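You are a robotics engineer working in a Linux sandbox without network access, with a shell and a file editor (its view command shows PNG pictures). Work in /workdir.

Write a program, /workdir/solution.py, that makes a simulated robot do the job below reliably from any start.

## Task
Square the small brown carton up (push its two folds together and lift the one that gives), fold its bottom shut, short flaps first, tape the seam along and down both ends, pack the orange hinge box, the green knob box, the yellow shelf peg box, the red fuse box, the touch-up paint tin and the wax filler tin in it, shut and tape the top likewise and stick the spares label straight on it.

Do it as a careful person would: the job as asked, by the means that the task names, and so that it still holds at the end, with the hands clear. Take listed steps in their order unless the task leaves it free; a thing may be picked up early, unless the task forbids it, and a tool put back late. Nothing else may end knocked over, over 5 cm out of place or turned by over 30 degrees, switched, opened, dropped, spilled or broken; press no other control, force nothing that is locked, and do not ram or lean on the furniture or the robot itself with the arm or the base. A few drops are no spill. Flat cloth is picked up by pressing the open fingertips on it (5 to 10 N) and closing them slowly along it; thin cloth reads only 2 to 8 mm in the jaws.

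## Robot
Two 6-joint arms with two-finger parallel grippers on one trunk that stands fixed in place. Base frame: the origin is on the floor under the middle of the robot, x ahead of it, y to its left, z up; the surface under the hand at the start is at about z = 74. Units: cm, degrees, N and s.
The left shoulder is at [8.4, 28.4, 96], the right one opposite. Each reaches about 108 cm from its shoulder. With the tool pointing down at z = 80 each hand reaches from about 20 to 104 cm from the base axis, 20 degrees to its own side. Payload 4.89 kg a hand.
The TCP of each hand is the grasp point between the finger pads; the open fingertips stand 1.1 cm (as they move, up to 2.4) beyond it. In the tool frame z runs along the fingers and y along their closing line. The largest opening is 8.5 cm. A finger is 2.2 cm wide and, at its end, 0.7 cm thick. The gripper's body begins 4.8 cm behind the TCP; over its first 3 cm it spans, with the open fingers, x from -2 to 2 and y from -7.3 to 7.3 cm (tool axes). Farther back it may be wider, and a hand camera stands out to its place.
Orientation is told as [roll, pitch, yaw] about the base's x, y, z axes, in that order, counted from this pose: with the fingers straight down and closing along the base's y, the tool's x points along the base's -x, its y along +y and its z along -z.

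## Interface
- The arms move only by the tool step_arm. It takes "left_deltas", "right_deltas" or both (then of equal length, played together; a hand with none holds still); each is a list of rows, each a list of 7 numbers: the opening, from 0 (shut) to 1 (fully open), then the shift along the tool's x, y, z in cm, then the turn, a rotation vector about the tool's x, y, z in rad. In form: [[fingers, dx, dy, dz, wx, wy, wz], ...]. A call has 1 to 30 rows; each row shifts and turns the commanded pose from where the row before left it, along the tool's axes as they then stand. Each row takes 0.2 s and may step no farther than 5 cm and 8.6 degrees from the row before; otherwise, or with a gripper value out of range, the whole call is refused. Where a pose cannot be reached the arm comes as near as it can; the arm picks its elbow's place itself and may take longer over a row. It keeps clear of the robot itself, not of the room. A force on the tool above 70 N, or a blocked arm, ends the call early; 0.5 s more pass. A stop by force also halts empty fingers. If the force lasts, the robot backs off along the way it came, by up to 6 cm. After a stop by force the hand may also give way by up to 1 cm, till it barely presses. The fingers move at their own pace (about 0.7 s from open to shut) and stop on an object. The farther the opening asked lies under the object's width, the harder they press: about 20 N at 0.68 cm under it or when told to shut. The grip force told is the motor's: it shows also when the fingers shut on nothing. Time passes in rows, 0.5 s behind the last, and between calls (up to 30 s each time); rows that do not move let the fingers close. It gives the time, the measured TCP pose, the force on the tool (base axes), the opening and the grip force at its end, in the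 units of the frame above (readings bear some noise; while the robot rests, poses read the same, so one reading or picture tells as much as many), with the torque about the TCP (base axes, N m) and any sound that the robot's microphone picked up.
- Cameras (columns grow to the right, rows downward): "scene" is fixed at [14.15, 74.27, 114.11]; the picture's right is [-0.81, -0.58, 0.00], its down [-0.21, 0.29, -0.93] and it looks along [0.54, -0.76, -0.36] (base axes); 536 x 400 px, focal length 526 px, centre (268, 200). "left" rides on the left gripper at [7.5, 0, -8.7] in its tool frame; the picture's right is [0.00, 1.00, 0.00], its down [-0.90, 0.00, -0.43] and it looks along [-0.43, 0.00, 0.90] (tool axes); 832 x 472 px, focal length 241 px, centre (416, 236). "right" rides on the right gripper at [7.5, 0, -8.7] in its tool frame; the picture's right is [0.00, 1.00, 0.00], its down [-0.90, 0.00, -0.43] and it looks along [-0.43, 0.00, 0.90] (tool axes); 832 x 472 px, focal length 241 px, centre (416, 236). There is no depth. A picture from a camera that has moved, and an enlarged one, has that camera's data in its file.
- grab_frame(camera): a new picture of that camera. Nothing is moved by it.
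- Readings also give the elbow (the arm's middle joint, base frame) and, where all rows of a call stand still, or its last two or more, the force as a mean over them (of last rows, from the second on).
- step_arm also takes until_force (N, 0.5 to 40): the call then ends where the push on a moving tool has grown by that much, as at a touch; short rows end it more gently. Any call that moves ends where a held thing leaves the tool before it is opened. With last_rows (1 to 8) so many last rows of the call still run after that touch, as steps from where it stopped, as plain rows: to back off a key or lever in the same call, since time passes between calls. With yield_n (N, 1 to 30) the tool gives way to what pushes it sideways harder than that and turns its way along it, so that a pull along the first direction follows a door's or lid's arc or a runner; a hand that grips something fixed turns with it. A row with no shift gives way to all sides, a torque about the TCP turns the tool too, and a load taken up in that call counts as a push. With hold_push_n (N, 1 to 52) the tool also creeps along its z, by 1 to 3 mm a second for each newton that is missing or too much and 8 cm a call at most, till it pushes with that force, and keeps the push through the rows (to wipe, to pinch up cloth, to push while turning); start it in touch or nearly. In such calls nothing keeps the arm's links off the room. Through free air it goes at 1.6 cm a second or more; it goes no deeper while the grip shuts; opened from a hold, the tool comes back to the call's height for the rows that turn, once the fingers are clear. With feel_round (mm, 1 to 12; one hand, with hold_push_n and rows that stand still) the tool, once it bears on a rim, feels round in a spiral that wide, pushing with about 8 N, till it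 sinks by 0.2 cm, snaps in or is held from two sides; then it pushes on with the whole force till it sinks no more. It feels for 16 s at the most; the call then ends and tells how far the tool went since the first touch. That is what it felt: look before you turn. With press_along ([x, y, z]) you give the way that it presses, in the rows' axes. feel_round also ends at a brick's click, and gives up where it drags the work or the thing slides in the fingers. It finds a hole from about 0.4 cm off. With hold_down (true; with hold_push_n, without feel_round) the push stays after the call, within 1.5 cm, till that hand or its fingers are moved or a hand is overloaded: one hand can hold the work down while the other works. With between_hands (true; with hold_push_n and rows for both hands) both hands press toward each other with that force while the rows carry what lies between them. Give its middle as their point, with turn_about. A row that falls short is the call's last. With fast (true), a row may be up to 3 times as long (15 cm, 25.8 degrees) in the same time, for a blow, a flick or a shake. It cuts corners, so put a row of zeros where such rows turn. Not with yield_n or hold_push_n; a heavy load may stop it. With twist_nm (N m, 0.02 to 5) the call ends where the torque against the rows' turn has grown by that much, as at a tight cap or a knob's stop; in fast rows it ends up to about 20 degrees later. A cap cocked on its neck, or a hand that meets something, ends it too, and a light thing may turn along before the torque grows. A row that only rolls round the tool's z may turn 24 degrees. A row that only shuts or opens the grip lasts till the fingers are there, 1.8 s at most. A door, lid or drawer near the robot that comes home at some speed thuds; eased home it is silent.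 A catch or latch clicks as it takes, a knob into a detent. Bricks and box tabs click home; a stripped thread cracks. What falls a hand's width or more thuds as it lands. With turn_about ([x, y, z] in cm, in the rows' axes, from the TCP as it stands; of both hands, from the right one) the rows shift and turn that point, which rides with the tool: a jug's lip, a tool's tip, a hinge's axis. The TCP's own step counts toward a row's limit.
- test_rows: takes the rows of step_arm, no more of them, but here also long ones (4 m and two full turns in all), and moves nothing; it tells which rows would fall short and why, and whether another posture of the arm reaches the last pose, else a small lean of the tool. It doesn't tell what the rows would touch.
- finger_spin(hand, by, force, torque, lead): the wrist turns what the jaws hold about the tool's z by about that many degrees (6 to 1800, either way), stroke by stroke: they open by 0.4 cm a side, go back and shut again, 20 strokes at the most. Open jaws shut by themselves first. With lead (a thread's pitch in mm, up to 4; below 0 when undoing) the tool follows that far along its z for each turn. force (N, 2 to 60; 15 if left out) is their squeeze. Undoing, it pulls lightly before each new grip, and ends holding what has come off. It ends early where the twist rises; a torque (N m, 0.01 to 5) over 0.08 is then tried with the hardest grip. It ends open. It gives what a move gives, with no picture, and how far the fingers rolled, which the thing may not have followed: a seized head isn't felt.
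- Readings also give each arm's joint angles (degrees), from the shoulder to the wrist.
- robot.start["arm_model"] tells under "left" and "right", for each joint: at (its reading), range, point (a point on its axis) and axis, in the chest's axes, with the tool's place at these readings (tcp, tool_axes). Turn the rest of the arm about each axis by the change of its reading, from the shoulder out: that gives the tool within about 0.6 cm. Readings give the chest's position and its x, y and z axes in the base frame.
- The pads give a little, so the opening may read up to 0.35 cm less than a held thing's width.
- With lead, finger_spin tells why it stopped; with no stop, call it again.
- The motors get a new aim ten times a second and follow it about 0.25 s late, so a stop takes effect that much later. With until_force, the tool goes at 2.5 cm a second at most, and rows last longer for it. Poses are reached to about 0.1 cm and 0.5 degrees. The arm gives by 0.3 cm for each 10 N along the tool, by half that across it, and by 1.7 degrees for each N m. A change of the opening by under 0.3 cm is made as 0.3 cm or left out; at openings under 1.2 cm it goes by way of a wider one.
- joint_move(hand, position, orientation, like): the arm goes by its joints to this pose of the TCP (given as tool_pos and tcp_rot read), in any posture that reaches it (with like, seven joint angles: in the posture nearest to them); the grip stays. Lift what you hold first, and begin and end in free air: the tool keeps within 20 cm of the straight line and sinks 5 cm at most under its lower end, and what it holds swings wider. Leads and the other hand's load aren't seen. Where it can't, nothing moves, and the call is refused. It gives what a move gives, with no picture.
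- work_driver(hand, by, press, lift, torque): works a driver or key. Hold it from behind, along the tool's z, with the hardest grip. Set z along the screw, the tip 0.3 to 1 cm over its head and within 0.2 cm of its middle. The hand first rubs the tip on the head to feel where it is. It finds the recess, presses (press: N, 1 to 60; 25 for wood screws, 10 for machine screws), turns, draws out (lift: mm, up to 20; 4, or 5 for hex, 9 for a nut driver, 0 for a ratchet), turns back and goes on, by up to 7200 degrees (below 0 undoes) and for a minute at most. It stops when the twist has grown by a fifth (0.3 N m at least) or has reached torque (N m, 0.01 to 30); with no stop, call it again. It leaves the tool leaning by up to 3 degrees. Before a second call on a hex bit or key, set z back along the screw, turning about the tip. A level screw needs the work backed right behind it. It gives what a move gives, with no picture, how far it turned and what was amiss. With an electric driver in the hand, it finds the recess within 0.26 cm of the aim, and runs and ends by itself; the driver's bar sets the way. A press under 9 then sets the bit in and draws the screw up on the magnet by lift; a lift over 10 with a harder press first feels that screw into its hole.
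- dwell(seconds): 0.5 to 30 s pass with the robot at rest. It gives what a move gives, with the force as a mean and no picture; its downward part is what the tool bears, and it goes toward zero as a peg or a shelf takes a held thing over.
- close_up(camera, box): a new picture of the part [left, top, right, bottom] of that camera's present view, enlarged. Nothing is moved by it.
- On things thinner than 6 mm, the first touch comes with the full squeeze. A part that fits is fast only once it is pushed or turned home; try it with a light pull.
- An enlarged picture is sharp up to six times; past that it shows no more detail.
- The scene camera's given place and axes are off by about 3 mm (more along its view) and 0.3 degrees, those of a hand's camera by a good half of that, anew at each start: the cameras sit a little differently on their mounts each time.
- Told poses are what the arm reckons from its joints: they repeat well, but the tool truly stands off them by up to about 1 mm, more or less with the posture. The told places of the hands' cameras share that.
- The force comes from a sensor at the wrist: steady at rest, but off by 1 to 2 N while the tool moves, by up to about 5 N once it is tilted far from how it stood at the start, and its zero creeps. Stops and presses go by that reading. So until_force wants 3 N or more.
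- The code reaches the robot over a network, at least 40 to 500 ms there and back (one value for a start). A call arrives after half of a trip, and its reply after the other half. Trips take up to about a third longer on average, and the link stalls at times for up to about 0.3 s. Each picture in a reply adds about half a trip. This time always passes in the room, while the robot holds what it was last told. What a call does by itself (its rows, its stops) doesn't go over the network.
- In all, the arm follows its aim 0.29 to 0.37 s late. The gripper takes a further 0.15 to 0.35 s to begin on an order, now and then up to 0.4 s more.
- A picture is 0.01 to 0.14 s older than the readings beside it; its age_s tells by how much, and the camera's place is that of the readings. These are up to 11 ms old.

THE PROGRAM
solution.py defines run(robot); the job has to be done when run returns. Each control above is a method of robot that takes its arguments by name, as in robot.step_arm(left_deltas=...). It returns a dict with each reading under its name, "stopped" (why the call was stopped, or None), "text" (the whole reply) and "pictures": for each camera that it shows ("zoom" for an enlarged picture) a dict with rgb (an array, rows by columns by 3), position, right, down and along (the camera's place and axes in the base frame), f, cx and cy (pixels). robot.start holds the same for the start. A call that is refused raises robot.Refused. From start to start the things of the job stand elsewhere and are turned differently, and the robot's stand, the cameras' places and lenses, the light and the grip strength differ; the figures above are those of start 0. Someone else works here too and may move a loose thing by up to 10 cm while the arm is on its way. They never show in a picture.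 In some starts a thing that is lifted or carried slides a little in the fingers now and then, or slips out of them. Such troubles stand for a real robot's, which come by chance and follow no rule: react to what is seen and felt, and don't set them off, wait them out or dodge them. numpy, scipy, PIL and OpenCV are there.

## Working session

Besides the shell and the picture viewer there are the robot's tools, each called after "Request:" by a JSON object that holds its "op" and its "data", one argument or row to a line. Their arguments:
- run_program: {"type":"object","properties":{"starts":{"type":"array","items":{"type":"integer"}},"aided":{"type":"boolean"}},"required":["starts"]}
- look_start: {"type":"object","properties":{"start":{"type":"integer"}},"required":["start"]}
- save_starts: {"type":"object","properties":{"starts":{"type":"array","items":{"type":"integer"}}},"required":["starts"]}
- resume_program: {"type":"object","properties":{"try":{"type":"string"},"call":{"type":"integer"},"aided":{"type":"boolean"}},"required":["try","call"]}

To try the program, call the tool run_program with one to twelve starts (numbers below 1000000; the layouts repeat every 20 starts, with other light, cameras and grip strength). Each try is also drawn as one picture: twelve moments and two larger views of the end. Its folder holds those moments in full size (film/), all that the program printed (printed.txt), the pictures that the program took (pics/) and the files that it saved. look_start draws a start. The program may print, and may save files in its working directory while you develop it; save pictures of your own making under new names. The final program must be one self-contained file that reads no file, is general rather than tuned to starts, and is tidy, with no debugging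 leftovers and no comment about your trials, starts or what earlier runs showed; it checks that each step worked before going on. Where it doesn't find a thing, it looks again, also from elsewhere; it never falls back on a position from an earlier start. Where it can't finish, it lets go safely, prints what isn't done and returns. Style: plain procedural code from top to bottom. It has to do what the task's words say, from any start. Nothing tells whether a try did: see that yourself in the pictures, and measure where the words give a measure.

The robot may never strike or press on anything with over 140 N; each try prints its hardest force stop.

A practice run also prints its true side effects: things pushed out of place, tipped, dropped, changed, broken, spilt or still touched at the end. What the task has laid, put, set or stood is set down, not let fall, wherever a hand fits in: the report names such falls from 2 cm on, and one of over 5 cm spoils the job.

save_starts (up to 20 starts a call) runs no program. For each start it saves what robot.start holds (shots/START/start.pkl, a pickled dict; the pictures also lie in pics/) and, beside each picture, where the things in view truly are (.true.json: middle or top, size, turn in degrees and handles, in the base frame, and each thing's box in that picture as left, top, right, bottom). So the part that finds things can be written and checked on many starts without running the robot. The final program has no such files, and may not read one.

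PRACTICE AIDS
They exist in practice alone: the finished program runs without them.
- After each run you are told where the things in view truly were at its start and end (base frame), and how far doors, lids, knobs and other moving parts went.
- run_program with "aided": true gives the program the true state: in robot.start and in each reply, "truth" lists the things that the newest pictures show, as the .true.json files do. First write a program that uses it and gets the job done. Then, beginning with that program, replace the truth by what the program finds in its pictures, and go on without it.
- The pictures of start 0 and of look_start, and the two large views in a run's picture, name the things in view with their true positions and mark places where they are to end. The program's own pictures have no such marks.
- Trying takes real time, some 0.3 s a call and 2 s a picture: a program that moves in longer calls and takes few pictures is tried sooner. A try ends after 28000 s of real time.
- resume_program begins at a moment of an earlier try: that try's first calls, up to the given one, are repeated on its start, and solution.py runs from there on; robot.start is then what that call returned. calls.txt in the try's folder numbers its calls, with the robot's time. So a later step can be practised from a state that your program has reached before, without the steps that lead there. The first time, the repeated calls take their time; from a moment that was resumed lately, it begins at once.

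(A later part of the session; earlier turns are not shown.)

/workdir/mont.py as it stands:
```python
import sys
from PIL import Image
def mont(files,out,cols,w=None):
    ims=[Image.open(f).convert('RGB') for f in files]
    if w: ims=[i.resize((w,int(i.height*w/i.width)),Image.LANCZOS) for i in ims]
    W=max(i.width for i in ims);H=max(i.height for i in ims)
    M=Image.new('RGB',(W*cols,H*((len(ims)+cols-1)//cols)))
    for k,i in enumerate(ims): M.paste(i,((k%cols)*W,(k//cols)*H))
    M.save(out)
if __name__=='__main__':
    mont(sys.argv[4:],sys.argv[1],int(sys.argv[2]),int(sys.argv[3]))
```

Request:
{"op": "run_program", "data": {
  "starts": [0,2,3,7,10,13],
  "aided": true
}}

```text
start 0: the program ran to its end; ended at 736 s after 386 calls; force stops 0; side effects: none; picture: runs/050_start0/film.png
truly, at the start (base frame, cm): small brown carton middle [63.5, 0.2, 74.2], turned -90.0 degrees; orange hinge box middle [85.9, 25.4, 75.8], turned 108.0 degrees; small brown carton inside top [59.0, 0.2, 81.6], turned -90.0 degrees; green knob box middle [52.3, 38.0, 75.8], turned -6.0 degrees; yellow shelf peg box middle [60.7, 36.8, 75.3], turned -38.0 degrees; red fuse box middle [51.3, 24.7, 75.4], turned 172.0 degrees; touch-up paint tin middle [73.4, 24.5, 76.0], turned -132.0 degrees; wax filler tin middle [61.2, 15.6, 75.2], turned 25.0 degrees; spares label middle [69.3, -49.5, 81.5], turned -90.0 degrees; small brown carton back bottom flap middle [54.7, -14.2, 75.1], turned to 0.0 degrees (shut 90.0, open 0.0); small brown carton right bottom flap middle [55.1, -17.5, 74.4], turned to -0.0 degrees (shut 90.0, open 0.0); small brown carton back wall middle [63.5, -14.2, 75.1], turned to 178.0 degrees (shut 90.0, open 0.0); blue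 tape gun middle [66.4, -35.1, 76.9], turned 2.0 degrees; small brown carton back top flap middle [72.3, -14.2, 75.1], turned to 0.0 degrees (shut 90.0, open 0.0); small brown carton front bottom flap middle [54.7, 0.2, 74.2], turned to 0.0 degrees (shut 90.0, open 0.0); small brown carton left bottom flap middle [55.1, 3.5, 74.8], turned to 0.0 degrees (shut 90.0, open 0.0)
truly, at the end (base frame, cm): small brown carton middle [55.6, -0.9, 79.2], turned 90.0 degrees; orange hinge box middle [59.3, -1.4, 77.0], turned 90.0 degrees; small brown carton inside top [63.1, -0.9, 74.8], turned 90.0 degrees; green knob box middle [66.0, -1.1, 76.4], turned -91.0 degrees; yellow shelf peg box middle [62.9, -8.6, 76.0], turned -90.0 degrees; red fuse box middle [66.3, -1.1, 79.6], turned 89.0 degrees; touch-up paint tin middle [59.5, -0.4, 80.7], turned 145.0 degrees; wax filler tin middle [63.1, 6.3, 75.9], turned -156.0 degrees; spares label middle [69.3, -49.5, 81.5], turned -90.0 degrees; small brown carton front top flap middle [55.6, -0.9, 88.0], turned to -1.5 degrees (shut 90.0, open 0.0); small brown carton back top flap middle [70.5, -0.9, 88.0], turned to 0.0 degrees (shut 90.0, open 0.0); small brown carton left top flap middle [63.1, -11.6, 87.6], turned to 0.0 degrees (shut 90.0, open 0.0); small brown carton right top flap middle [63.1, 9.8, 87.6], turned to -0.0 degrees (shut 90.0, open 0.0); small brown carton back wall middle [70.5, -0.9, 79.2], turned to 90.3 degrees (shut 90.0, open 0.0); small brown carton left wall middle [63.1, -11.6, 79.2], turned to 89.7 degrees (shut 90.0, open 0.0); small brown carton right wall middle [63.1, 9.8, 79.2], turned to 89.7 degrees (shut 90.0, open 0.0)
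truly, parts that move: small brown carton back bottom flap turns from 90 (shut) to 0 (open) degrees: 0 at the start, 0 to 90.3 on the way, 90.2 at the end; small brown carton right bottom flap turns from 90 (shut) to 0 (open) degrees: -0 at the start, -0 to 171.6 on the way, 89.9 at the end; small brown carton back wall turns from 90 (shut) to 0 (open) degrees: 178 at the start, 45 to 178 on the way, 90.3 at the end; small brown carton back top flap turns from 90 (shut) to 0 (open) degrees: 0 at the start, 0 to 1.4 on the way, 0 at the end; small brown carton front bottom flap turns from 90 (shut) to 0 (open) degrees: 0 at the start, 0 to 90.3 on the way, 90.2 at the end; small brown carton left bottom flap turns from 90 (shut) to 0 (open) degrees: 0 at the start, 0 to 154.5 on the way, 89.9 at the end; small brown carton left wall turns from 90 (shut) to 0 (open) degrees: 2 at the start, 2 to 135 on the way, 89.7 at the end; small brown carton left top flap turns from 90 (shut) to 0 (open) degrees: 0 at the start, 0 to 0 on the way, 0 at the end

start 2: the program ran to its end; ended at 579 s after 299 calls; force stops 0; side effects: spares hinges is still touched; picture: runs/050_start2/film.png
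truly, at the start (base frame, cm): small brown carton middle [71.9, 1.8, 74.2], turned -70.0 degrees; orange hinge box middle [89.6, 24.6, 75.8], turned -151.0 degrees; small brown carton inside top [67.7, 0.2, 81.6], turned -70.0 degrees; green knob box middle [75.4, 38.3, 75.8], turned 37.0 degrees; yellow shelf peg box middle [94.3, 7.1, 75.3], turned -16.0 degrees; red fuse box middle [76.7, 23.9, 75.4], turned 104.0 degrees; touch-up paint tin middle [86.2, 34.7, 76.0], turned 106.0 degrees; wax filler tin middle [98.0, 40.1, 75.2], turned -157.0 degrees; spares label middle [83.0, -45.9, 81.5], turned -104.0 degrees; small brown carton back bottom flap middle [68.7, -14.8, 75.1], turned to 0.0 degrees (shut 90.0, open 0.0); small brown carton right bottom flap middle [70.2, -17.8, 74.4], turned to -0.0 degrees (shut 90.0, open 0.0); small brown carton front bottom flap middle [63.7, -1.3, 74.2], turned to 0.0 degrees (shut 90.0, open 0.0); small brown carton left bottom flap middle [62.9, 1.9, 74.8], turned to 0.0 degrees (shut 90.0, open 0.0); small brown carton back wall middle [76.9, -11.8, 75.1], turned to 178.0 degrees (shut 90.0, open 0.0); small brown carton left wall middle [70.8, 4.8, 74.8], turned to 2.0 degrees (shut 90.0, open 0.0); small brown carton left top flap middle [78.6, 7.8, 74.8], turned to 0.0 degrees (shut 90.0, open 0.0)
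truly, at the end (base frame, cm): small brown carton middle [64.7, 0.4, 79.2], turned 88.0 degrees; orange hinge box middle [69.2, 20.3, 98.4], turned 88.0 degrees; small brown carton inside top [72.1, 0.2, 74.8], turned 88.0 degrees; green knob box middle [75.4, 38.3, 75.8], turned 37.0 degrees; red fuse box middle [76.7, 23.9, 75.4], turned 104.0 degrees; touch-up paint tin middle [86.2, 34.7, 76.0], turned 106.0 degrees; wax filler tin middle [72.2, 8.2, 75.9], turned -68.0 degrees; spares label middle [83.0, -45.9, 81.5], turned -104.0 degrees; small brown carton right top flap middle [72.4, 9.6, 87.4], turned to 20.1 degrees (shut 90.0, open 0.0); small brown carton right wall middle [72.5, 10.9, 79.2], turned to 89.7 degrees (shut 90.0, open 0.0); small brown carton front top flap middle [64.8, 0.4, 88.0], turned to 1.2 degrees (shut 90.0, open 0.0); small brown carton back top flap middle [79.6, 0.0, 88.0], turned to 0.3 degrees (shut 90.0, open 0.0); small brown carton right bottom flap middle [72.4, 7.2, 74.6], turned to 89.9 degrees (shut 90.0, open 0.0); small brown carton back wall middle [79.6, 0.0, 79.2], turned to 90.3 degrees (shut 90.0, open 0.0); small brown carton left top flap middle [71.9, -10.5, 87.6], turned to -0.2 degrees (shut 90.0, open 0.0); small brown carton front bottom flap middle [68.4, 0.3, 74.2], turned to 90.3 degrees (shut 90.0, open 0.0)
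truly, parts that move: small brown carton back bottom flap turns from 90 (shut) to 0 (open) degrees: 0 at the start, 0 to 90.3 on the way, 90.3 at the end; small brown carton right bottom flap turns from 90 (shut) to 0 (open) degrees: -0 at the start, -0 to 171.2 on the way, 89.9 at the end; small brown carton front bottom flap turns from 90 (shut) to 0 (open) degrees: 0 at the start, 0 to 90.3 on the way, 90.3 at the end; small brown carton left bottom flap turns from 90 (shut) to 0 (open) degrees: 0 at the start, 0 to 155.3 on the way, 89.9 at the end; small brown carton back wall turns from 90 (shut) to 0 (open) degrees: 178 at the start, 45 to 178 on the way, 90.3 at the end; small brown carton left wall turns from 90 (shut) to 0 (open) degrees: 2 at the start, 2 to 135 on the way, 89.7 at the end; small brown carton left top flap turns from 90 (shut) to 0 (open) degrees: 0 at the start, -0.2 to 0 on the way, -0.2 at the end; small brown carton back top flap turns from 90 (shut) to 0 (open) degrees: 0 at the start, 0 to 0.9 on the way, 0.3 at the end

start 3: the program ran to its end; ended at 724 s after 365 calls; force stops 0; side effects: none; picture: runs/050_start3/film.png
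truly, at the start (base frame, cm): small brown carton middle [71.9, 0.1, 74.2], turned -90.0 degrees; orange hinge box middle [73.1, 18.4, 75.8], turned 17.0 degrees; small brown carton inside top [67.5, 0.1, 81.6], turned -90.0 degrees; green knob box middle [68.4, 28.8, 75.8], turned -98.0 degrees; yellow shelf peg box middle [85.2, 32.7, 75.3], turned -114.0 degrees; red fuse box middle [63.9, 18.2, 75.4], turned -167.0 degrees; touch-up paint tin middle [84.5, 16.4, 76.0], turned -20.0 degrees; wax filler tin middle [97.4, 32.5, 75.2], turned 23.0 degrees; spares label middle [89.5, -52.2, 81.5], turned -51.0 degrees; blue tape gun middle [76.5, -35.8, 76.9], turned -1.0 degrees; small brown carton right bottom flap middle [63.7, -17.7, 74.4], turned to -0.0 degrees (shut 90.0, open 0.0); small brown carton back wall middle [72.0, -14.4, 75.1], turned to 178.0 degrees (shut 90.0, open 0.0); small brown carton back bottom flap middle [63.3, -14.5, 75.1], turned to 0.0 degrees (shut 90.0, open 0.0); small brown carton back top flap middle [80.8, -14.4, 75.1], turned to 0.0 degrees (shut 90.0, open 0.0); label dispenser middle [90.6, -51.3, 77.7], turned -51.0 degrees; small brown carton front bottom flap middle [63.2, 0.0, 74.2], turned to 0.0 degrees (shut 90.0, open 0.0)
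truly, at the end (base frame, cm): small brown carton middle [59.6, 0.9, 79.2], turned 90.0 degrees; orange hinge box middle [63.5, 0.3, 76.5], turned -89.0 degrees; small brown carton inside top [67.0, 0.9, 74.8], turned 90.0 degrees; green knob box middle [70.6, 0.5, 76.4], turned 89.0 degrees; yellow shelf peg box middle [67.1, -6.7, 76.0], turned -180.0 degrees; red fuse box middle [70.5, 0.5, 79.6], turned 89.0 degrees; touch-up paint tin middle [63.7, 0.6, 80.3], turned -110.0 degrees; wax filler tin middle [67.2, 7.9, 75.9], turned 115.0 degrees; spares label middle [89.5, -52.2, 81.5], turned -51.0 degrees; small brown carton front top flap middle [59.6, 0.9, 88.0], turned to 0.5 degrees (shut 90.0, open 0.0); small brown carton back top flap middle [74.4, 0.6, 88.0], turned to 0.6 degrees (shut 90.0, open 0.0); small brown carton left top flap middle [67.1, -9.9, 87.6], turned to 0.0 degrees (shut 90.0, open 0.0); small brown carton right top flap middle [67.0, 11.4, 87.6], turned to -0.0 degrees (shut 90.0, open 0.0); small brown carton back wall middle [74.5, 0.6, 79.2], turned to 88.9 degrees (shut 90.0, open 0.0); small brown carton left wall middle [67.1, -9.9, 79.2], turned to 91.1 degrees (shut 90.0, open 0.0); small brown carton right wall middle [67.0, 11.4, 79.2], turned to 91.1 degrees (shut 90.0, open 0.0)
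truly, parts that move: small brown carton right bottom flap turns from 90 (shut) to 0 (open) degrees: -0 at the start, -0 to 167 on the way, 89.9 at the end; small brown carton back wall turns from 90 (shut) to 0 (open) degrees: 178 at the start, 45 to 178 on the way, 88.9 at the end; small brown carton back bottom flap turns from 90 (shut) to 0 (open) degrees: 0 at the start, 0 to 90.4 on the way, 90.2 at the end; small brown carton back top flap turns from 90 (shut) to 0 (open) degrees: 0 at the start, 0 to 0.9 on the way, 0.6 at the end; small brown carton front bottom flap turns from 90 (shut) to 0 (open) degrees: 0 at the start, 0 to 90.3 on the way, 90.2 at the end; small brown carton left wall turns from 90 (shut) to 0 (open) degrees: 2 at the start, 2 to 135 on the way, 91.1 at the end; small brown carton left top flap turns from 90 (shut) to 0 (open) degrees: 0 at the start, 0 to 0 on the way, 0 at the end; small brown carton left bottom flap turns from 90 (shut) to 0 (open) degrees: 0 at the start, 0 to 158.1 on the way, 89.9 at the end

start 7: the program ran to its end; ended at 671 s after 344 calls; force stops 0; side effects: none; picture: runs/050_start7/film.png
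truly, at the start (base frame, cm): small brown carton middle [61.6, 15.7, 74.2], turned -87.0 degrees; orange hinge box middle [52.3, 42.0, 75.8], turned -4.0 degrees; small brown carton inside top [57.2, 15.5, 81.6], turned -87.0 degrees; green knob box middle [73.0, 43.8, 75.8], turned 26.0 degrees; yellow shelf peg box middle [82.8, -3.8, 75.3], turned -104.0 degrees; red fuse box middle [68.1, 34.7, 75.4], turned -1.0 degrees; touch-up paint tin middle [84.5, 9.7, 76.0], turned -86.0 degrees; wax filler tin middle [86.3, 36.2, 75.2], turned -140.0 degrees; spares label middle [66.3, -49.1, 81.5], turned -101.0 degrees; small brown carton back wall middle [62.3, 1.2, 75.1], turned to 178.0 degrees (shut 90.0, open 0.0); small brown carton back top flap middle [71.0, 1.6, 75.1], turned to 0.0 degrees (shut 90.0, open 0.0); small brown carton back bottom flap middle [53.5, 0.8, 75.1], turned to 0.0 degrees (shut 90.0, open 0.0); small brown carton front top flap middle [70.4, 16.1, 74.2], turned to 0.0 degrees (shut 90.0, open 0.0); blue tape gun middle [72.6, -32.9, 76.9], turned -6.0 degrees; small brown carton front bottom flap middle [52.9, 15.3, 74.2], turned to 0.0 degrees (shut 90.0, open 0.0); small brown carton left wall middle [61.5, 19.0, 74.8], turned to 2.0 degrees (shut 90.0, open 0.0)
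truly, at the end (base frame, cm): small brown carton middle [55.7, 3.2, 79.2], turned 90.0 degrees; orange hinge box middle [59.8, 2.9, 76.5], turned -90.0 degrees; small brown carton inside top [63.2, 3.2, 74.8], turned 90.0 degrees; green knob box middle [67.0, 2.9, 76.5], turned -90.0 degrees; yellow shelf peg box middle [63.3, -4.2, 76.0], turned -90.0 degrees; red fuse box middle [66.7, 3.1, 79.7], turned -90.0 degrees; touch-up paint tin middle [59.9, 3.0, 80.3], turned -173.0 degrees; wax filler tin middle [63.4, 9.9, 75.9], turned -49.0 degrees; spares label middle [66.3, -49.1, 81.5], turned -101.0 degrees; small brown carton front top flap middle [55.8, 3.2, 88.0], turned to 0.4 degrees (shut 90.0, open 0.0); small brown carton back top flap middle [70.6, 2.9, 88.0], turned to 0.3 degrees (shut 90.0, open 0.0); small brown carton left top flap middle [63.2, -7.6, 87.6], turned to 0.0 degrees (shut 90.0, open 0.0); small brown carton right top flap middle [63.2, 13.8, 87.6], turned to -0.0 degrees (shut 90.0, open 0.0); small brown carton back wall middle [70.6, 2.9, 79.2], turned to 89.0 degrees (shut 90.0, open 0.0); small brown carton left wall middle [63.2, -7.6, 79.2], turned to 91.0 degrees (shut 90.0, open 0.0); small brown carton right wall middle [63.2, 13.8, 79.2], turned to 91.0 degrees (shut 90.0, open 0.0)
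truly, parts that move: small brown carton back wall turns from 90 (shut) to 0 (open) degrees: 178 at the start, 45 to 178 on the way, 89 at the end; small brown carton back top flap turns from 90 (shut) to 0 (open) degrees: 0 at the start, 0 to 0.3 on the way, 0.3 at the end; small brown carton back bottom flap turns from 90 (shut) to 0 (open) degrees: 0 at the start, 0 to 90.3 on the way, 90.1 at the end; small brown carton front top flap turns from 90 (shut) to 0 (open) degrees: 0 at the start, 0 to 1.5 on the way, 0.4 at the end; small brown carton front bottom flap turns from 90 (shut) to 0 (open) degrees: 0 at the start, 0 to 90.3 on the way, 90.2 at the end; small brown carton left wall turns from 90 (shut) to 0 (open) degrees: 2 at the start, 2 to 135 on the way, 91 at the end; small brown carton left top flap turns from 90 (shut) to 0 (open) degrees: 0 at the start, 0 to 0 on the way, 0 at the end; small brown carton left bottom flap turns from 90 (shut) to 0 (open) degrees: 0 at the start, 0 to 164.7 on the way, 89.8 at the end

start 10: the program ran to its end; ended at 858 s after 399 calls; force stops 0; side effects: none; picture: runs/050_start10/film.png
truly, at the start (base frame, cm): small brown carton middle [63.9, 11.9, 74.2], turned -87.0 degrees; orange hinge box middle [53.5, 41.4, 75.8], turned 161.0 degrees; small brown carton inside top [59.5, 11.6, 81.6], turned -87.0 degrees; green knob box middle [75.7, 40.5, 75.8], turned -26.0 degrees; yellow shelf peg box middle [66.4, 39.9, 75.3], turned -136.0 degrees; red fuse box middle [82.3, 21.9, 75.4], turned 40.0 degrees; touch-up paint tin middle [81.6, 14.8, 76.0], turned 179.0 degrees; wax filler tin middle [72.2, 58.0, 75.2], turned -155.0 degrees; spares label middle [79.8, -38.1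, 81.5], turned -85.0 degrees; small brown carton back bottom flap middle [56.1, -3.1, 75.1], turned to 0.0 degrees (shut 90.0, open 0.0); small brown carton back wall middle [64.8, -2.6, 75.1], turned to 178.0 degrees (shut 90.0, open 0.0); blue tape gun middle [68.3, -23.4, 76.9], turned 0.0 degrees; small brown carton back top flap middle [73.5, -2.0, 75.1], turned to 0.0 degrees (shut 90.0, open 0.0); small brown carton front bottom flap middle [55.2, 11.4, 74.2], turned to 0.0 degrees (shut 90.0, open 0.0); small brown carton left bottom flap middle [55.4, 14.7, 74.8], turned to 0.0 degrees (shut 90.0, open 0.0); small brown carton left wall middle [63.7, 15.2, 74.8], turned to 2.0 degrees (shut 90.0, open 0.0)
truly, at the end (base frame, cm): small brown carton middle [55.6, 5.2, 79.2], turned 90.0 degrees; orange hinge box middle [59.4, 4.3, 76.5], turned 91.0 degrees; small brown carton inside top [63.0, 5.2, 74.8], turned 90.0 degrees; green knob box middle [66.1, 4.6, 76.4], turned -92.0 degrees; yellow shelf peg box middle [63.2, -2.6, 76.0], turned -180.0 degrees; red fuse box middle [66.6, 4.6, 79.6], turned -91.0 degrees; touch-up paint tin middle [59.6, 4.6, 80.3], turned 89.0 degrees; wax filler tin middle [63.2, 12.3, 75.9], turned -65.0 degrees; spares label middle [79.8, -38.1, 81.5], turned -85.0 degrees; small brown carton front top flap middle [55.6, 5.2, 88.0], turned to -0.3 degrees (shut 90.0, open 0.0); small brown carton back top flap middle [70.4, 4.9, 88.0], turned to 0.7 degrees (shut 90.0, open 0.0); small brown carton left top flap middle [63.1, -5.6, 87.6], turned to 0.0 degrees (shut 90.0, open 0.0); small brown carton right top flap middle [63.0, 15.7, 87.6], turned to -0.0 degrees (shut 90.0, open 0.0); small brown carton back wall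 middle [70.5, 4.9, 79.2], turned to 89.0 degrees (shut 90.0, open 0.0); small brown carton left wall middle [63.1, -5.6, 79.2], turned to 91.0 degrees (shut 90.0, open 0.0); small brown carton right wall middle [63.1, 15.7, 79.2], turned to 91.0 degrees (shut 90.0, open 0.0)
truly, parts that move: small brown carton back bottom flap turns from 90 (shut) to 0 (open) degrees: 0 at the start, 0 to 90.4 on the way, 90.2 at the end; small brown carton back wall turns from 90 (shut) to 0 (open) degrees: 178 at the start, 45 to 178 on the way, 89 at the end; small brown carton back top flap turns from 90 (shut) to 0 (open) degrees: 0 at the start, 0 to 0.8 on the way, 0.7 at the end; small brown carton front bottom flap turns from 90 (shut) to 0 (open) degrees: 0 at the start, 0 to 90.4 on the way, 90.2 at the end; small brown carton left bottom flap turns from 90 (shut) to 0 (open) degrees: 0 at the start, 0 to 156 on the way, 89.9 at the end; small brown carton left wall turns from 90 (shut) to 0 (open) degrees: 2 at the start, 2 to 135 on the way, 91 at the end; small brown carton left top flap turns from 90 (shut) to 0 (open) degrees: 0 at the start, 0 to 0 on the way, 0 at the end; small brown carton front top flap turns from 90 (shut) to 0 (open) degrees: 0 at the start, -0.3 to 0.6 on the way, -0.3 at the end

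start 13: the program ran to its end; ended at 301 s after 136 calls; force stops 0; side effects: none; picture: runs/050_start13/film.png
truly, at the start (base frame, cm): small brown carton middle [75.7, 15.8, 74.2], turned -64.0 degrees; orange hinge box middle [92.5, 55.6, 75.8], turned -13.0 degrees; small brown carton inside top [71.7, 13.9, 81.6], turned -64.0 degrees; green knob box middle [78.0, 38.7, 75.8], turned -25.0 degrees; yellow shelf peg box middle [93.4, 21.1, 75.3], turned -13.0 degrees; red fuse box middle [92.7, 29.6, 75.4], turned -66.0 degrees; touch-up paint tin middle [65.8, 32.4, 76.0], turned -48.0 degrees; wax filler tin middle [90.1, 46.5, 75.2], turned -169.0 degrees; spares label middle [94.5, -33.6, 81.5], turned -100.0 degrees; blue tape gun middle [79.6, -18.5, 76.9], turned -9.0 degrees; small brown carton back bottom flap middle [74.2, -1.0, 75.1], turned to 0.0 degrees (shut 90.0, open 0.0); small brown carton back wall middle [82.1, 2.8, 75.1], turned to 178.0 degrees (shut 90.0, open 0.0); small brown carton front bottom flap middle [67.8, 12.0, 74.2], turned to 0.0 degrees (shut 90.0, open 0.0); small brown carton left bottom flap middle [66.7, 15.1, 74.8], turned to 0.0 degrees (shut 90.0, open 0.0); small brown carton back top flap middle [89.9, 6.7, 75.1], turned to 0.0 degrees (shut 90.0, open 0.0); small brown carton left wall middle [74.2, 18.8, 74.8], turned to 2.0 degrees (shut 90.0, open 0.0)
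truly, at the end (base frame, cm): small brown carton middle [67.6, 3.8, 86.4], turned -41.0 degrees; orange hinge box middle [92.5, 55.6, 75.8], turned -13.0 degrees; small brown carton inside top [72.4, 9.4, 90.9], turned -41.0 degrees; green knob box middle [78.0, 38.7, 75.8], turned -25.0 degrees; yellow shelf peg box middle [93.4, 21.1, 75.3], turned -13.0 degrees; red fuse box middle [92.7, 29.6, 75.4], turned -66.0 degrees; touch-up paint tin middle [65.8, 32.4, 76.0], turned -48.0 degrees; wax filler tin middle [90.1, 46.5, 75.2], turned -169.0 degrees; spares label middle [94.5, -33.6, 81.5], turned -100.0 degrees; small brown carton right bottom flap middle [77.5, 4.9, 91.1], turned to 90.0 degrees (shut 90.0, open 0.0); small brown carton right wall middle [80.4, 2.6, 86.4], turned to 91.2 degrees (shut 90.0, open 0.0); small brown carton left bottom flap middle [67.0, 14.2, 90.7], turned to 96.0 degrees (shut 90.0, open 0.0); small brown carton left wall middle [64.2, 16.5, 86.4], turned to 91.2 degrees (shut 90.0, open 0.0); small brown carton front bottom flap middle [70.0, 6.6, 91.4], turned to 90.3 degrees (shut 90.0, open 0.0); small brown carton back bottom flap middle [74.6, 12.5, 91.4], turned to 90.3 degrees (shut 90.0, open 0.0); small brown carton right top flap middle [80.4, 2.6, 78.0], turned to 0.0 degrees (shut 90.0, open 0.0)
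truly, parts that move: small brown carton back bottom flap turns from 90 (shut) to 0 (open) degrees: 0 at the start, 0 to 90.3 on the way, 90.3 at the end; small brown carton back wall turns from 90 (shut) to 0 (open) degrees: 178 at the start, 45 to 178 on the way, 88.8 at the end; small brown carton front bottom flap turns from 90 (shut) to 0 (open) degrees: 0 at the start, 0 to 90.3 on the way, 90.3 at the end; small brown carton left bottom flap turns from 90 (shut) to 0 (open) degrees: 0 at the start, 0 to 170.1 on the way, 96 at the end; small brown carton back top flap turns from 90 (shut) to 0 (open) degrees: 0 at the start, 0 to 0 on the way, 0 at the end; small brown carton left wall turns from 90 (shut) to 0 (open) degrees: 2 at the start, 2 to 135 on the way, 91.2 at the end; small brown carton left top flap turns from 90 (shut) to 0 (open) degrees: 0 at the start, 0 to 0 on the way, -0 at the end; small brown carton front top flap turns from 90 (shut) to 0 (open) degrees: 0 at the start, 0 to 0 on the way, 0 at the end
```

```bash
cd /workdir; sed -n '/== 6/,$p' runs/050_start2/log.txt | cut -c1-220; echo; tail -12 runs/050_start13/log.txt | cut -c1-220; for s in 0 3 7 10; do grep '^==' runs/050_start$s/log.txt | tail -2; done
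```

```text
== 6 pack it (call 232, clock 436, real 534) 
  #236 see_carton 72.35,3.16,-1.34 share 0.92 true c 64.9,3.0,79.2 y89.0 t90 bw=90 lw=90 ltf=0 btf=0 rw=90 rtf=-0 ftf=1
  #239 see_item ora err -0.03,0.08,1.11
  #239 see_item gre err -0.07,0.12,1.20
  #239 see_item yel err -0.08,0.26,0.30
  #239 see_item red err -0.06,0.06,0.48
  #239 see_item tou err -0.36,0.05,0.00
  #239 see_item wax err -0.14,0.08,0.00
  #242 see_item wax err -0.16,0.03,0.00
  #246 take_item wax foot 0.7,-0.0,2.8 span 5.0 w 4.97 suits True
  #248 see_carton 72.17,3.17,0.34 share 0.84 true c 64.9,3.0,79.2 y89.0 t90 rbf=91 lw=90 ltf=0 btf=0 rw=90 rtf=-0 ftf=1
  #252 lower 0.07 F 0.3,0.7,1.3
  #255 put_in wax Truewax 0.1,7.3,1.9 y-66 t0
  #259 see_item yel err -0.03,0.09,-0.07
  #263 take_item yel foot 1.0,0.0,3.5 span 4.0 w 3.91 suits True
  #265 see_carton 72.44,3.20,-1.91 share 0.61 true c 64.8,2.9,79.2 y89.0 t90 bbf=90 rbf=90 bw=90 btf=0 rw=90 rtf=20
  #269 lower 0.05 F 1.2,1.5,1.0
  #272 put_in yel Trueyel 0.0,-7.3,2.0 y-92 t0 | wax -0.5,7.6,1.9 y-67 t0
  #276 see_item ora err -0.19,0.01,0.05
  #280 take_item ora foot -0.1,-0.0,3.5 span 5.0 w 4.87 suits True
  #282 see_carton 72.35,3.12,-1.07 share 0.70 true c 64.8,2.9,79.2 y89.0 t90 bbf=90 rbf=90 fbf=90 bw=90 btf=0 rw=90 rtf=20
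  #285 lower 2.65 F 0.8,1.8,-1.6
  #289 see_carton 72.10,1.92,-0.59 share 0.64 true c 64.8,1.7,79.2 y89.0 t90 rbf=90 bw=90 ltf=-0 btf=0 rw=90 rtf=20 ftf=1
  #291 lower 2.58 F 0.9,2.8,-1.1
  #295 see_carton 72.18,0.50,-2.02 share 0.70 true c 64.7,0.4,79.2 y88.0 t90 rbf=90 bw=90 ltf=-0 btf=0 rw=90 rtf=20 ftf=1
  #297 lower 3.63 F 0.2,1.3,-1.0
FAILED #299 Failed('the orange hinge box would not go into the carton')
== end (call 299, clock 579, real 679) {'left': (29, 'j3', 283), 'right': (46, 'j3', 233)}

  #92 hold_shut 0.4,-0.9,13.4 z -0.88
  #116 tape_stroke roller -0.04,-0.43,0.00
  #127 see_carton 72.26,8.98,-3.48 share 0.89 true c 64.9,9.3,86.4 y-94.0 t90 bbf=90 bw=89 fbf=90 lbf=96 lw=91 rw=91 rbf=90
  #127 tape_shows True
   #134 left off 3.70 F 0.7,0.1,0.1
   #134 right off 6.33 F 0.2,0.0,0.2
   #135 left off 1.84 F 0.8,0.5,0.6
   #135 right off 5.44 F 0.3,-0.4,0.2
   #136 left off 0.92 F 1.1,-0.2,-0.6
   #136 right off 4.57 F 0.3,-0.2,-0.3
FAILED #136 Failed('a hand did not get to its place (out of reach)')
== end (call 136, clock 300, real 354) {'left': (46, 'j3', 133), 'right': (-1, 'j3', 136)}
== 6 pack it (call 230, clock 435, real 542) 
== end (call 386, clock 736, real 818) {'left': (34, 'j3', 261), 'right': (60, 'j5', 231)}
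== 6 pack it (call 226, clock 443, real 549) 
== end (call 365, clock 724, real 807) {'left': (37, 'j3', 358), 'right': (59, 'j5', 227)}
== 6 pack it (call 228, clock 439, real 546) 
== end (call 344, clock 671, real 764) {'left': (29, 'j3', 260), 'right': (59, 'j5', 229)}
== 6 pack it (call 260, clock 550, real 622) 
== end (call 399, clock 858, real 906) {'left': (36, 'j3', 308), 'right': (58, 'j5', 261)}
```

```bash
cd /workdir && sed -n '/== 6/,$p' runs/050_start0/log.txt | grep -v see_carton | cut -c1-250; for s in 3 7 10; do sed -n '/== 6/,$p' runs/050_start$s/log.txt | grep -E 'lower|None|stop|off|False' | cut -c1-120; done
```

```text
== 6 pack it (call 230, clock 435, real 542) 
  #237 see_item ora err 0.02,-0.09,0.17
  #237 see_item gre err 0.11,0.06,0.25
  #237 see_item yel err 0.07,-0.01,-0.05
  #237 see_item red err 1.32,0.52,89.48
  #237 see_item tou err -0.23,-0.03,0.00
  #237 see_item wax err 0.08,-0.08,0.00
  #240 see_item wax err -0.04,-0.02,0.00
  #244 take_item wax foot 0.7,-0.0,2.8 span 5.0 w 4.92 suits True
  #251 lower 0.06 F 2.3,0.9,3.1
  #254 put_in wax Truewax 0.1,7.4,1.9 y-155 t0
  #258 see_item yel err -0.01,-0.08,-0.12
  #262 take_item yel foot 0.8,-0.0,3.0 span 4.0 w 3.96 suits True
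  #268 lower 0.04 F 1.3,-0.2,2.2
  #271 put_in yel Trueyel 0.1,-7.1,2.0 y-90 t0 | wax 0.1,7.5,1.9 y-155 t0
  #275 see_item ora err -0.05,-0.03,0.10
  #280 take_item ora foot 0.1,-0.0,3.4 span 5.0 w 0.00 suits True
  #284 put_in ora Falseyel 0.0,-7.1,2.0 y-90 t0 | wax 0.1,7.5,1.9 y-155 t0
  #287 see_item ora err 0.00,-0.06,0.02
  #290 see_item ora err -0.08,-0.04,0.03
  #294 take_item ora foot 0.0,-0.0,3.5 span 5.0 w 4.92 suits True
  #299 lower 2.51 F 2.7,1.3,0.9
  #305 lower 2.45 F 2.4,1.3,1.4
  #311 lower 2.27 F 2.1,0.7,0.9
  #314 put_in ora Trueora -3.3,0.0,3.5 y92 t21 | yel -0.2,-7.2,2.0 y-91 t0 | wax -0.1,7.5,1.9 y-156 t0
  #318 see_item gre err -0.00,-0.07,-0.42
  #322 take_item gre foot -0.1,0.0,3.6 span 3.6 w 3.56 suits True
  #328 lower 0.48 F 1.5,-0.2,0.3
  #331 put_in gre Trueora -3.7,-0.3,3.0 y91 t12 | gre 3.1,0.1,2.4 y-91 t3 | yel -0.1,-7.4,2.0 y-90 t0 | wax 0.1,7.5,1.9 y-156 t0
  #336 see_item red err 0.03,0.03,-0.77
  #340 see_item red err -0.00,-0.07,-0.79
  #344 take_item red foot 0.1,-0.0,3.0 span 3.0 w 2.96 suits True
  #350 lower -0.05 F 1.9,-0.4,2.1
  #353 put_in red Trueora -3.6,-0.3,3.0 y91 t12 | gre 3.2,0.1,2.4 y-91 t3 | yel 0.0,-7.5,2.0 y-90 t0 | red 3.5,0.1,5.6 y89 t3 | wax 0.2,7.5,1.9 y-156 t0
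  #357 see_item tou err 0.06,-0.06,0.00
  #362 take_item tou foot -0.0,0.0,4.0 span 4.6 w 0.00 suits True
  #366 put_in tou Falseora -3.7,-0.3,3.0 y91 t12 | gre 3.1,0.1,2.4 y-91 t3 | yel -0.0,-7.4,2.0 y-90 t0 | red 3.4,0.1,5.6 y89 t3 | wax 0.1,7.5,1.9 y-156 t0
  #369 see_item tou err -0.11,0.09,0.00
  #372 see_item tou err 0.07,-0.07,0.00
  #376 take_item tou foot 0.0,0.0,4.0 span 4.6 w 4.56 suits True
  #382 lower 0.66 F 2.2,1.1,2.9
  #385 put_in tou Trueora -3.6,-0.2,3.0 y90 t12 | gre 3.1,0.1,2.4 y-91 t3 | yel -0.0,-7.4,2.0 y-90 t0 | red 3.4,0.1,5.6 y89 t3 | tou -3.4,0.8,6.7 y145 t12 | wax 0.2,7.5,1.9 y-156 t0
== end (call 386, clock 736, real 818) {'left': (34, 'j3', 261), 'right': (60, 'j5', 231)}
  #246 lower 0.05 F 0.7,1.1,2.0
  #263 lower 0.04 F 0.0,1.5,0.9
  #274 take_item ora foot -0.9,0.0,3.4 span 5.0 w 5.28 suits False
  #279 lower 0.08 F 1.4,1.8,0.3
  #294 lower 0.06 F 0.8,1.5,-1.2
  #313 lower -0.02 F 0.5,0.5,-0.5
  #324 take_item red foot 0.8,0.0,3.2 span 5.0 w 5.02 suits False
  #329 lower 0.02 F 0.2,1.6,1.4
  #344 lower -0.03 F -0.3,0.9,2.2
  #361 lower 0.03 F 0.2,0.8,1.9
  #235 see_item ora None
  #237 see_item ora None
  #239 see_item ora None
  #254 lower 0.06 F -0.1,0.3,1.3
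  #272 lower 0.02 F 0.7,-0.2,0.8
  #289 lower 0.01 F 1.5,-0.5,0.2
  #306 lower 0.01 F 0.8,-0.1,1.4
  #323 lower 0.01 F 0.5,0.3,1.0
  #340 lower 0.01 F 0.8,-0.2,0.8
  #280 lower 0.05 F 5.1,8.1,3.2
  #298 lower -0.01 F 3.7,5.0,5.1
  #315 lower 0.02 F 4.1,7.4,2.9
  #332 lower 0.02 F 3.8,6.0,2.7
  #343 take_item red foot 0.8,-0.0,2.9 span 5.0 w 4.88 suits False
  #348 lower 0.54 F 2.9,4.7,3.5
  #364 lower -0.01 F 3.6,5.5,2.2
  #375 take_item tou foot 1.2,-0.0,3.6 span 4.6 w 4.52 suits False
  #380 lower -0.01 F 2.8,4.4,2.1
  #395 lower 0.01 F 4.6,7.7,4.9
```

```bash
cd /workdir && sed -n '252,266p' runs/050_start2/calls.txt | cut -c1-150; ls runs/050_start2/film runs/050_start2/pics | tail -32 | tr '\n' ' '; sed -n '279,282p;361,364p' runs/050_start0/calls.txt | cut -c1-200; grep -n -E 'w 0\.|False|None' runs/050_start10/log.txt | cut -c1-140; grep -E '^==|hold_shut|take_gun|sight|tape_shows|fold_long' runs/050_start10/log.txt | cut -c1-110
```

```text
252 475.0 s step_arm
253 476.8 s step_arm
254 478.1 s step_arm
255 480.6 s step_arm
256 480.8 s grab_frame
257 484.4 s step_arm
258 485.9 s step_arm
259 486.1 s grab_frame
260 487.5 s step_arm
261 489.8 s step_arm
262 491.4 s step_arm
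263 492.9 s step_arm
264 493.8 s step_arm
265 494.0 s grab_frame
266 496.1 s step_arm
252_right.json 252_right.png 263_left.json 263_left.png 264_right.json 264_right.png 275_left.json 275_left.png 276_right.json 276_right.png 279_left.json 279_left.png 283_left.json 283_left.png 289_right.json 289_right.png 298_left.json 298_left.png 301_left.json 301_left.png 307_right.json 307_right.png 316_left.json 316_left.png 319_left.json 319_left.png 326_right.json 326_right.png 333_right.json 333_right.png 340_right.json 340_right.png 279 531.4 s step_arm
280 532.3 s step_arm
281 533.3 s step_arm
282 533.4 s grab_frame
361 694.0 s step_arm
362 694.9 s step_arm
363 695.9 s step_arm
364 696.0 s grab_frame
33:  #157 take_gun w 0.00
35:  #162 sight_gun False lean 39.0 {'tilt': 0}
37:  #170 tape_shows False
81:  #343 take_item red foot 0.8,-0.0,2.9 span 5.0 w 4.88 suits False
89:  #375 take_item tou foot 1.2,-0.0,3.6 span 4.6 w 4.52 suits False
== 0 find the things (call 0, clock 0, real 0) 
== 1 square the carton up (call 4, clock 3, real 5) 
== 2 stand it bottom up (call 21, clock 48, real 74) 
== 3 fold the bottom shut (call 28, clock 71, real 97) 
  #56 fold_long_flaps Truebbf=43 bw=89 fbf=43 lbf=88 lw=91 rbf=95 rw=91
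== 4 tape the bottom (call 56, clock 123, real 155) 
  #64 take_gun w 2.20
  #70 sight_gun True lean 33.2 {'tilt': 90}
  #74 hold_shut -0.3,0.8,13.8 z -1.05
  #84 hold_shut 1.8,2.1,14.2 z -0.90
  #120 tape_shows True
  #157 take_gun w 0.00
  #162 sight_gun False lean 39.0 {'tilt': 0}
  #170 tape_shows False
  #181 take_gun w 2.20
  #187 sight_gun True lean 33.0 {'tilt': 91}
  #190 hold_shut -1.4,-2.3,16.1 z -1.09
  #200 hold_shut -1.6,2.9,15.7 z -1.06
  #242 tape_shows True
== 5 stand it upright (call 242, clock 503, real 579) 
== 6 pack it (call 260, clock 550, real 622) 
== end (call 399, clock 858, real 906) {'left': (36, 'j3', 308), 'right': (58, 'j5', 261)}
```

```bash
cd /workdir && ls runs/050_start2/film | tr '\n' ' '; ls runs/050_start2/pics/*.png | tail -14 | xargs -n1 basename | tr '\n' ' '; python3 mont.py v/a.png 2 700 runs/050_start2/pics/275_left.png runs/050_start2/pics/279_left.png runs/050_start2/pics/264_right.png runs/050_start2/pics/289_right.png
```

```text
00_0s.png 01_24s.png 02_52s.png 03_86s.png 04_111s.png 05_146s.png 06_182s.png 07_227s.png 08_285s.png 09_380s.png 10_472s.png 11_579s.png 264_right.png 275_left.png 276_right.png 279_left.png 283_left.png 289_right.png 298_left.png 301_left.png 307_right.png 316_left.png 319_left.png 326_right.png 333_right.png 340_right.png 
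```

View /workdir/v/a.png

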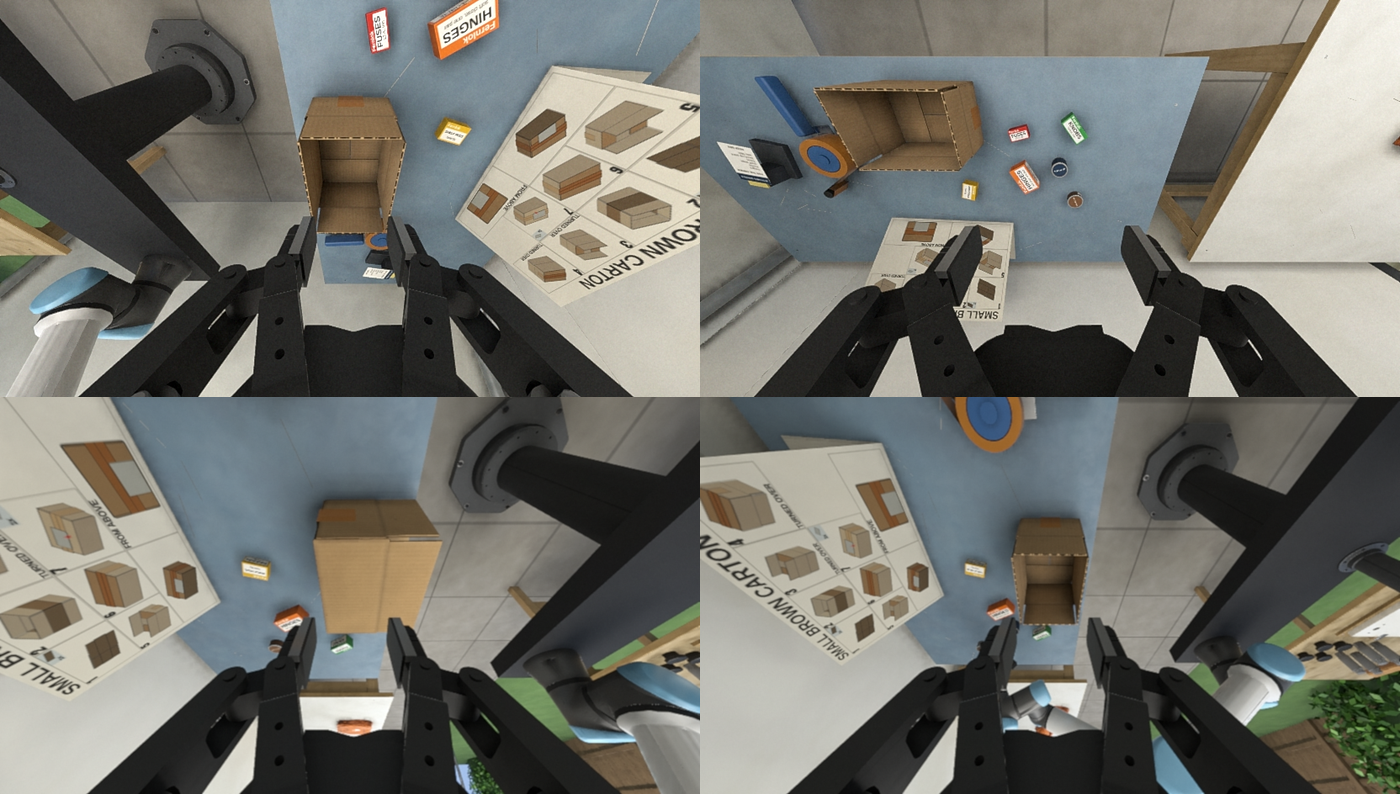

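```bash
cd /workdir && python3 mont.py v/a.png 2 700 runs/050_start2/pics/298_left.png runs/050_start2/pics/301_left.png runs/050_start2/pics/307_right.png runs/050_start2/film/10_472s.png; cat runs/050_start2/pics/298_left.json | head -c 400; cat runs/050_start2/pics/301_left.json | head -c 400
```

```text
{"position": [72.12, -0.65, 104.82], "right": [-1.0, -0.0068, 0.0016], "down": [-0.0031, 0.6391, 0.7691], "along": [-0.0062, 0.7691, -0.6391], "f": 241.3, "cx": 416.0, "cy": 236.0, "age_s": 0.036}{"position": [83.51, 10.22, 90.8], "right": [0.2675, 0.9636, 0.0051], "down": [0.6132, -0.1742, 0.7705], "along": [0.7432, -0.2029, -0.6374], "f": 241.3, "cx": 416.0, "cy": 236.0, "age_s": 0.026}
```

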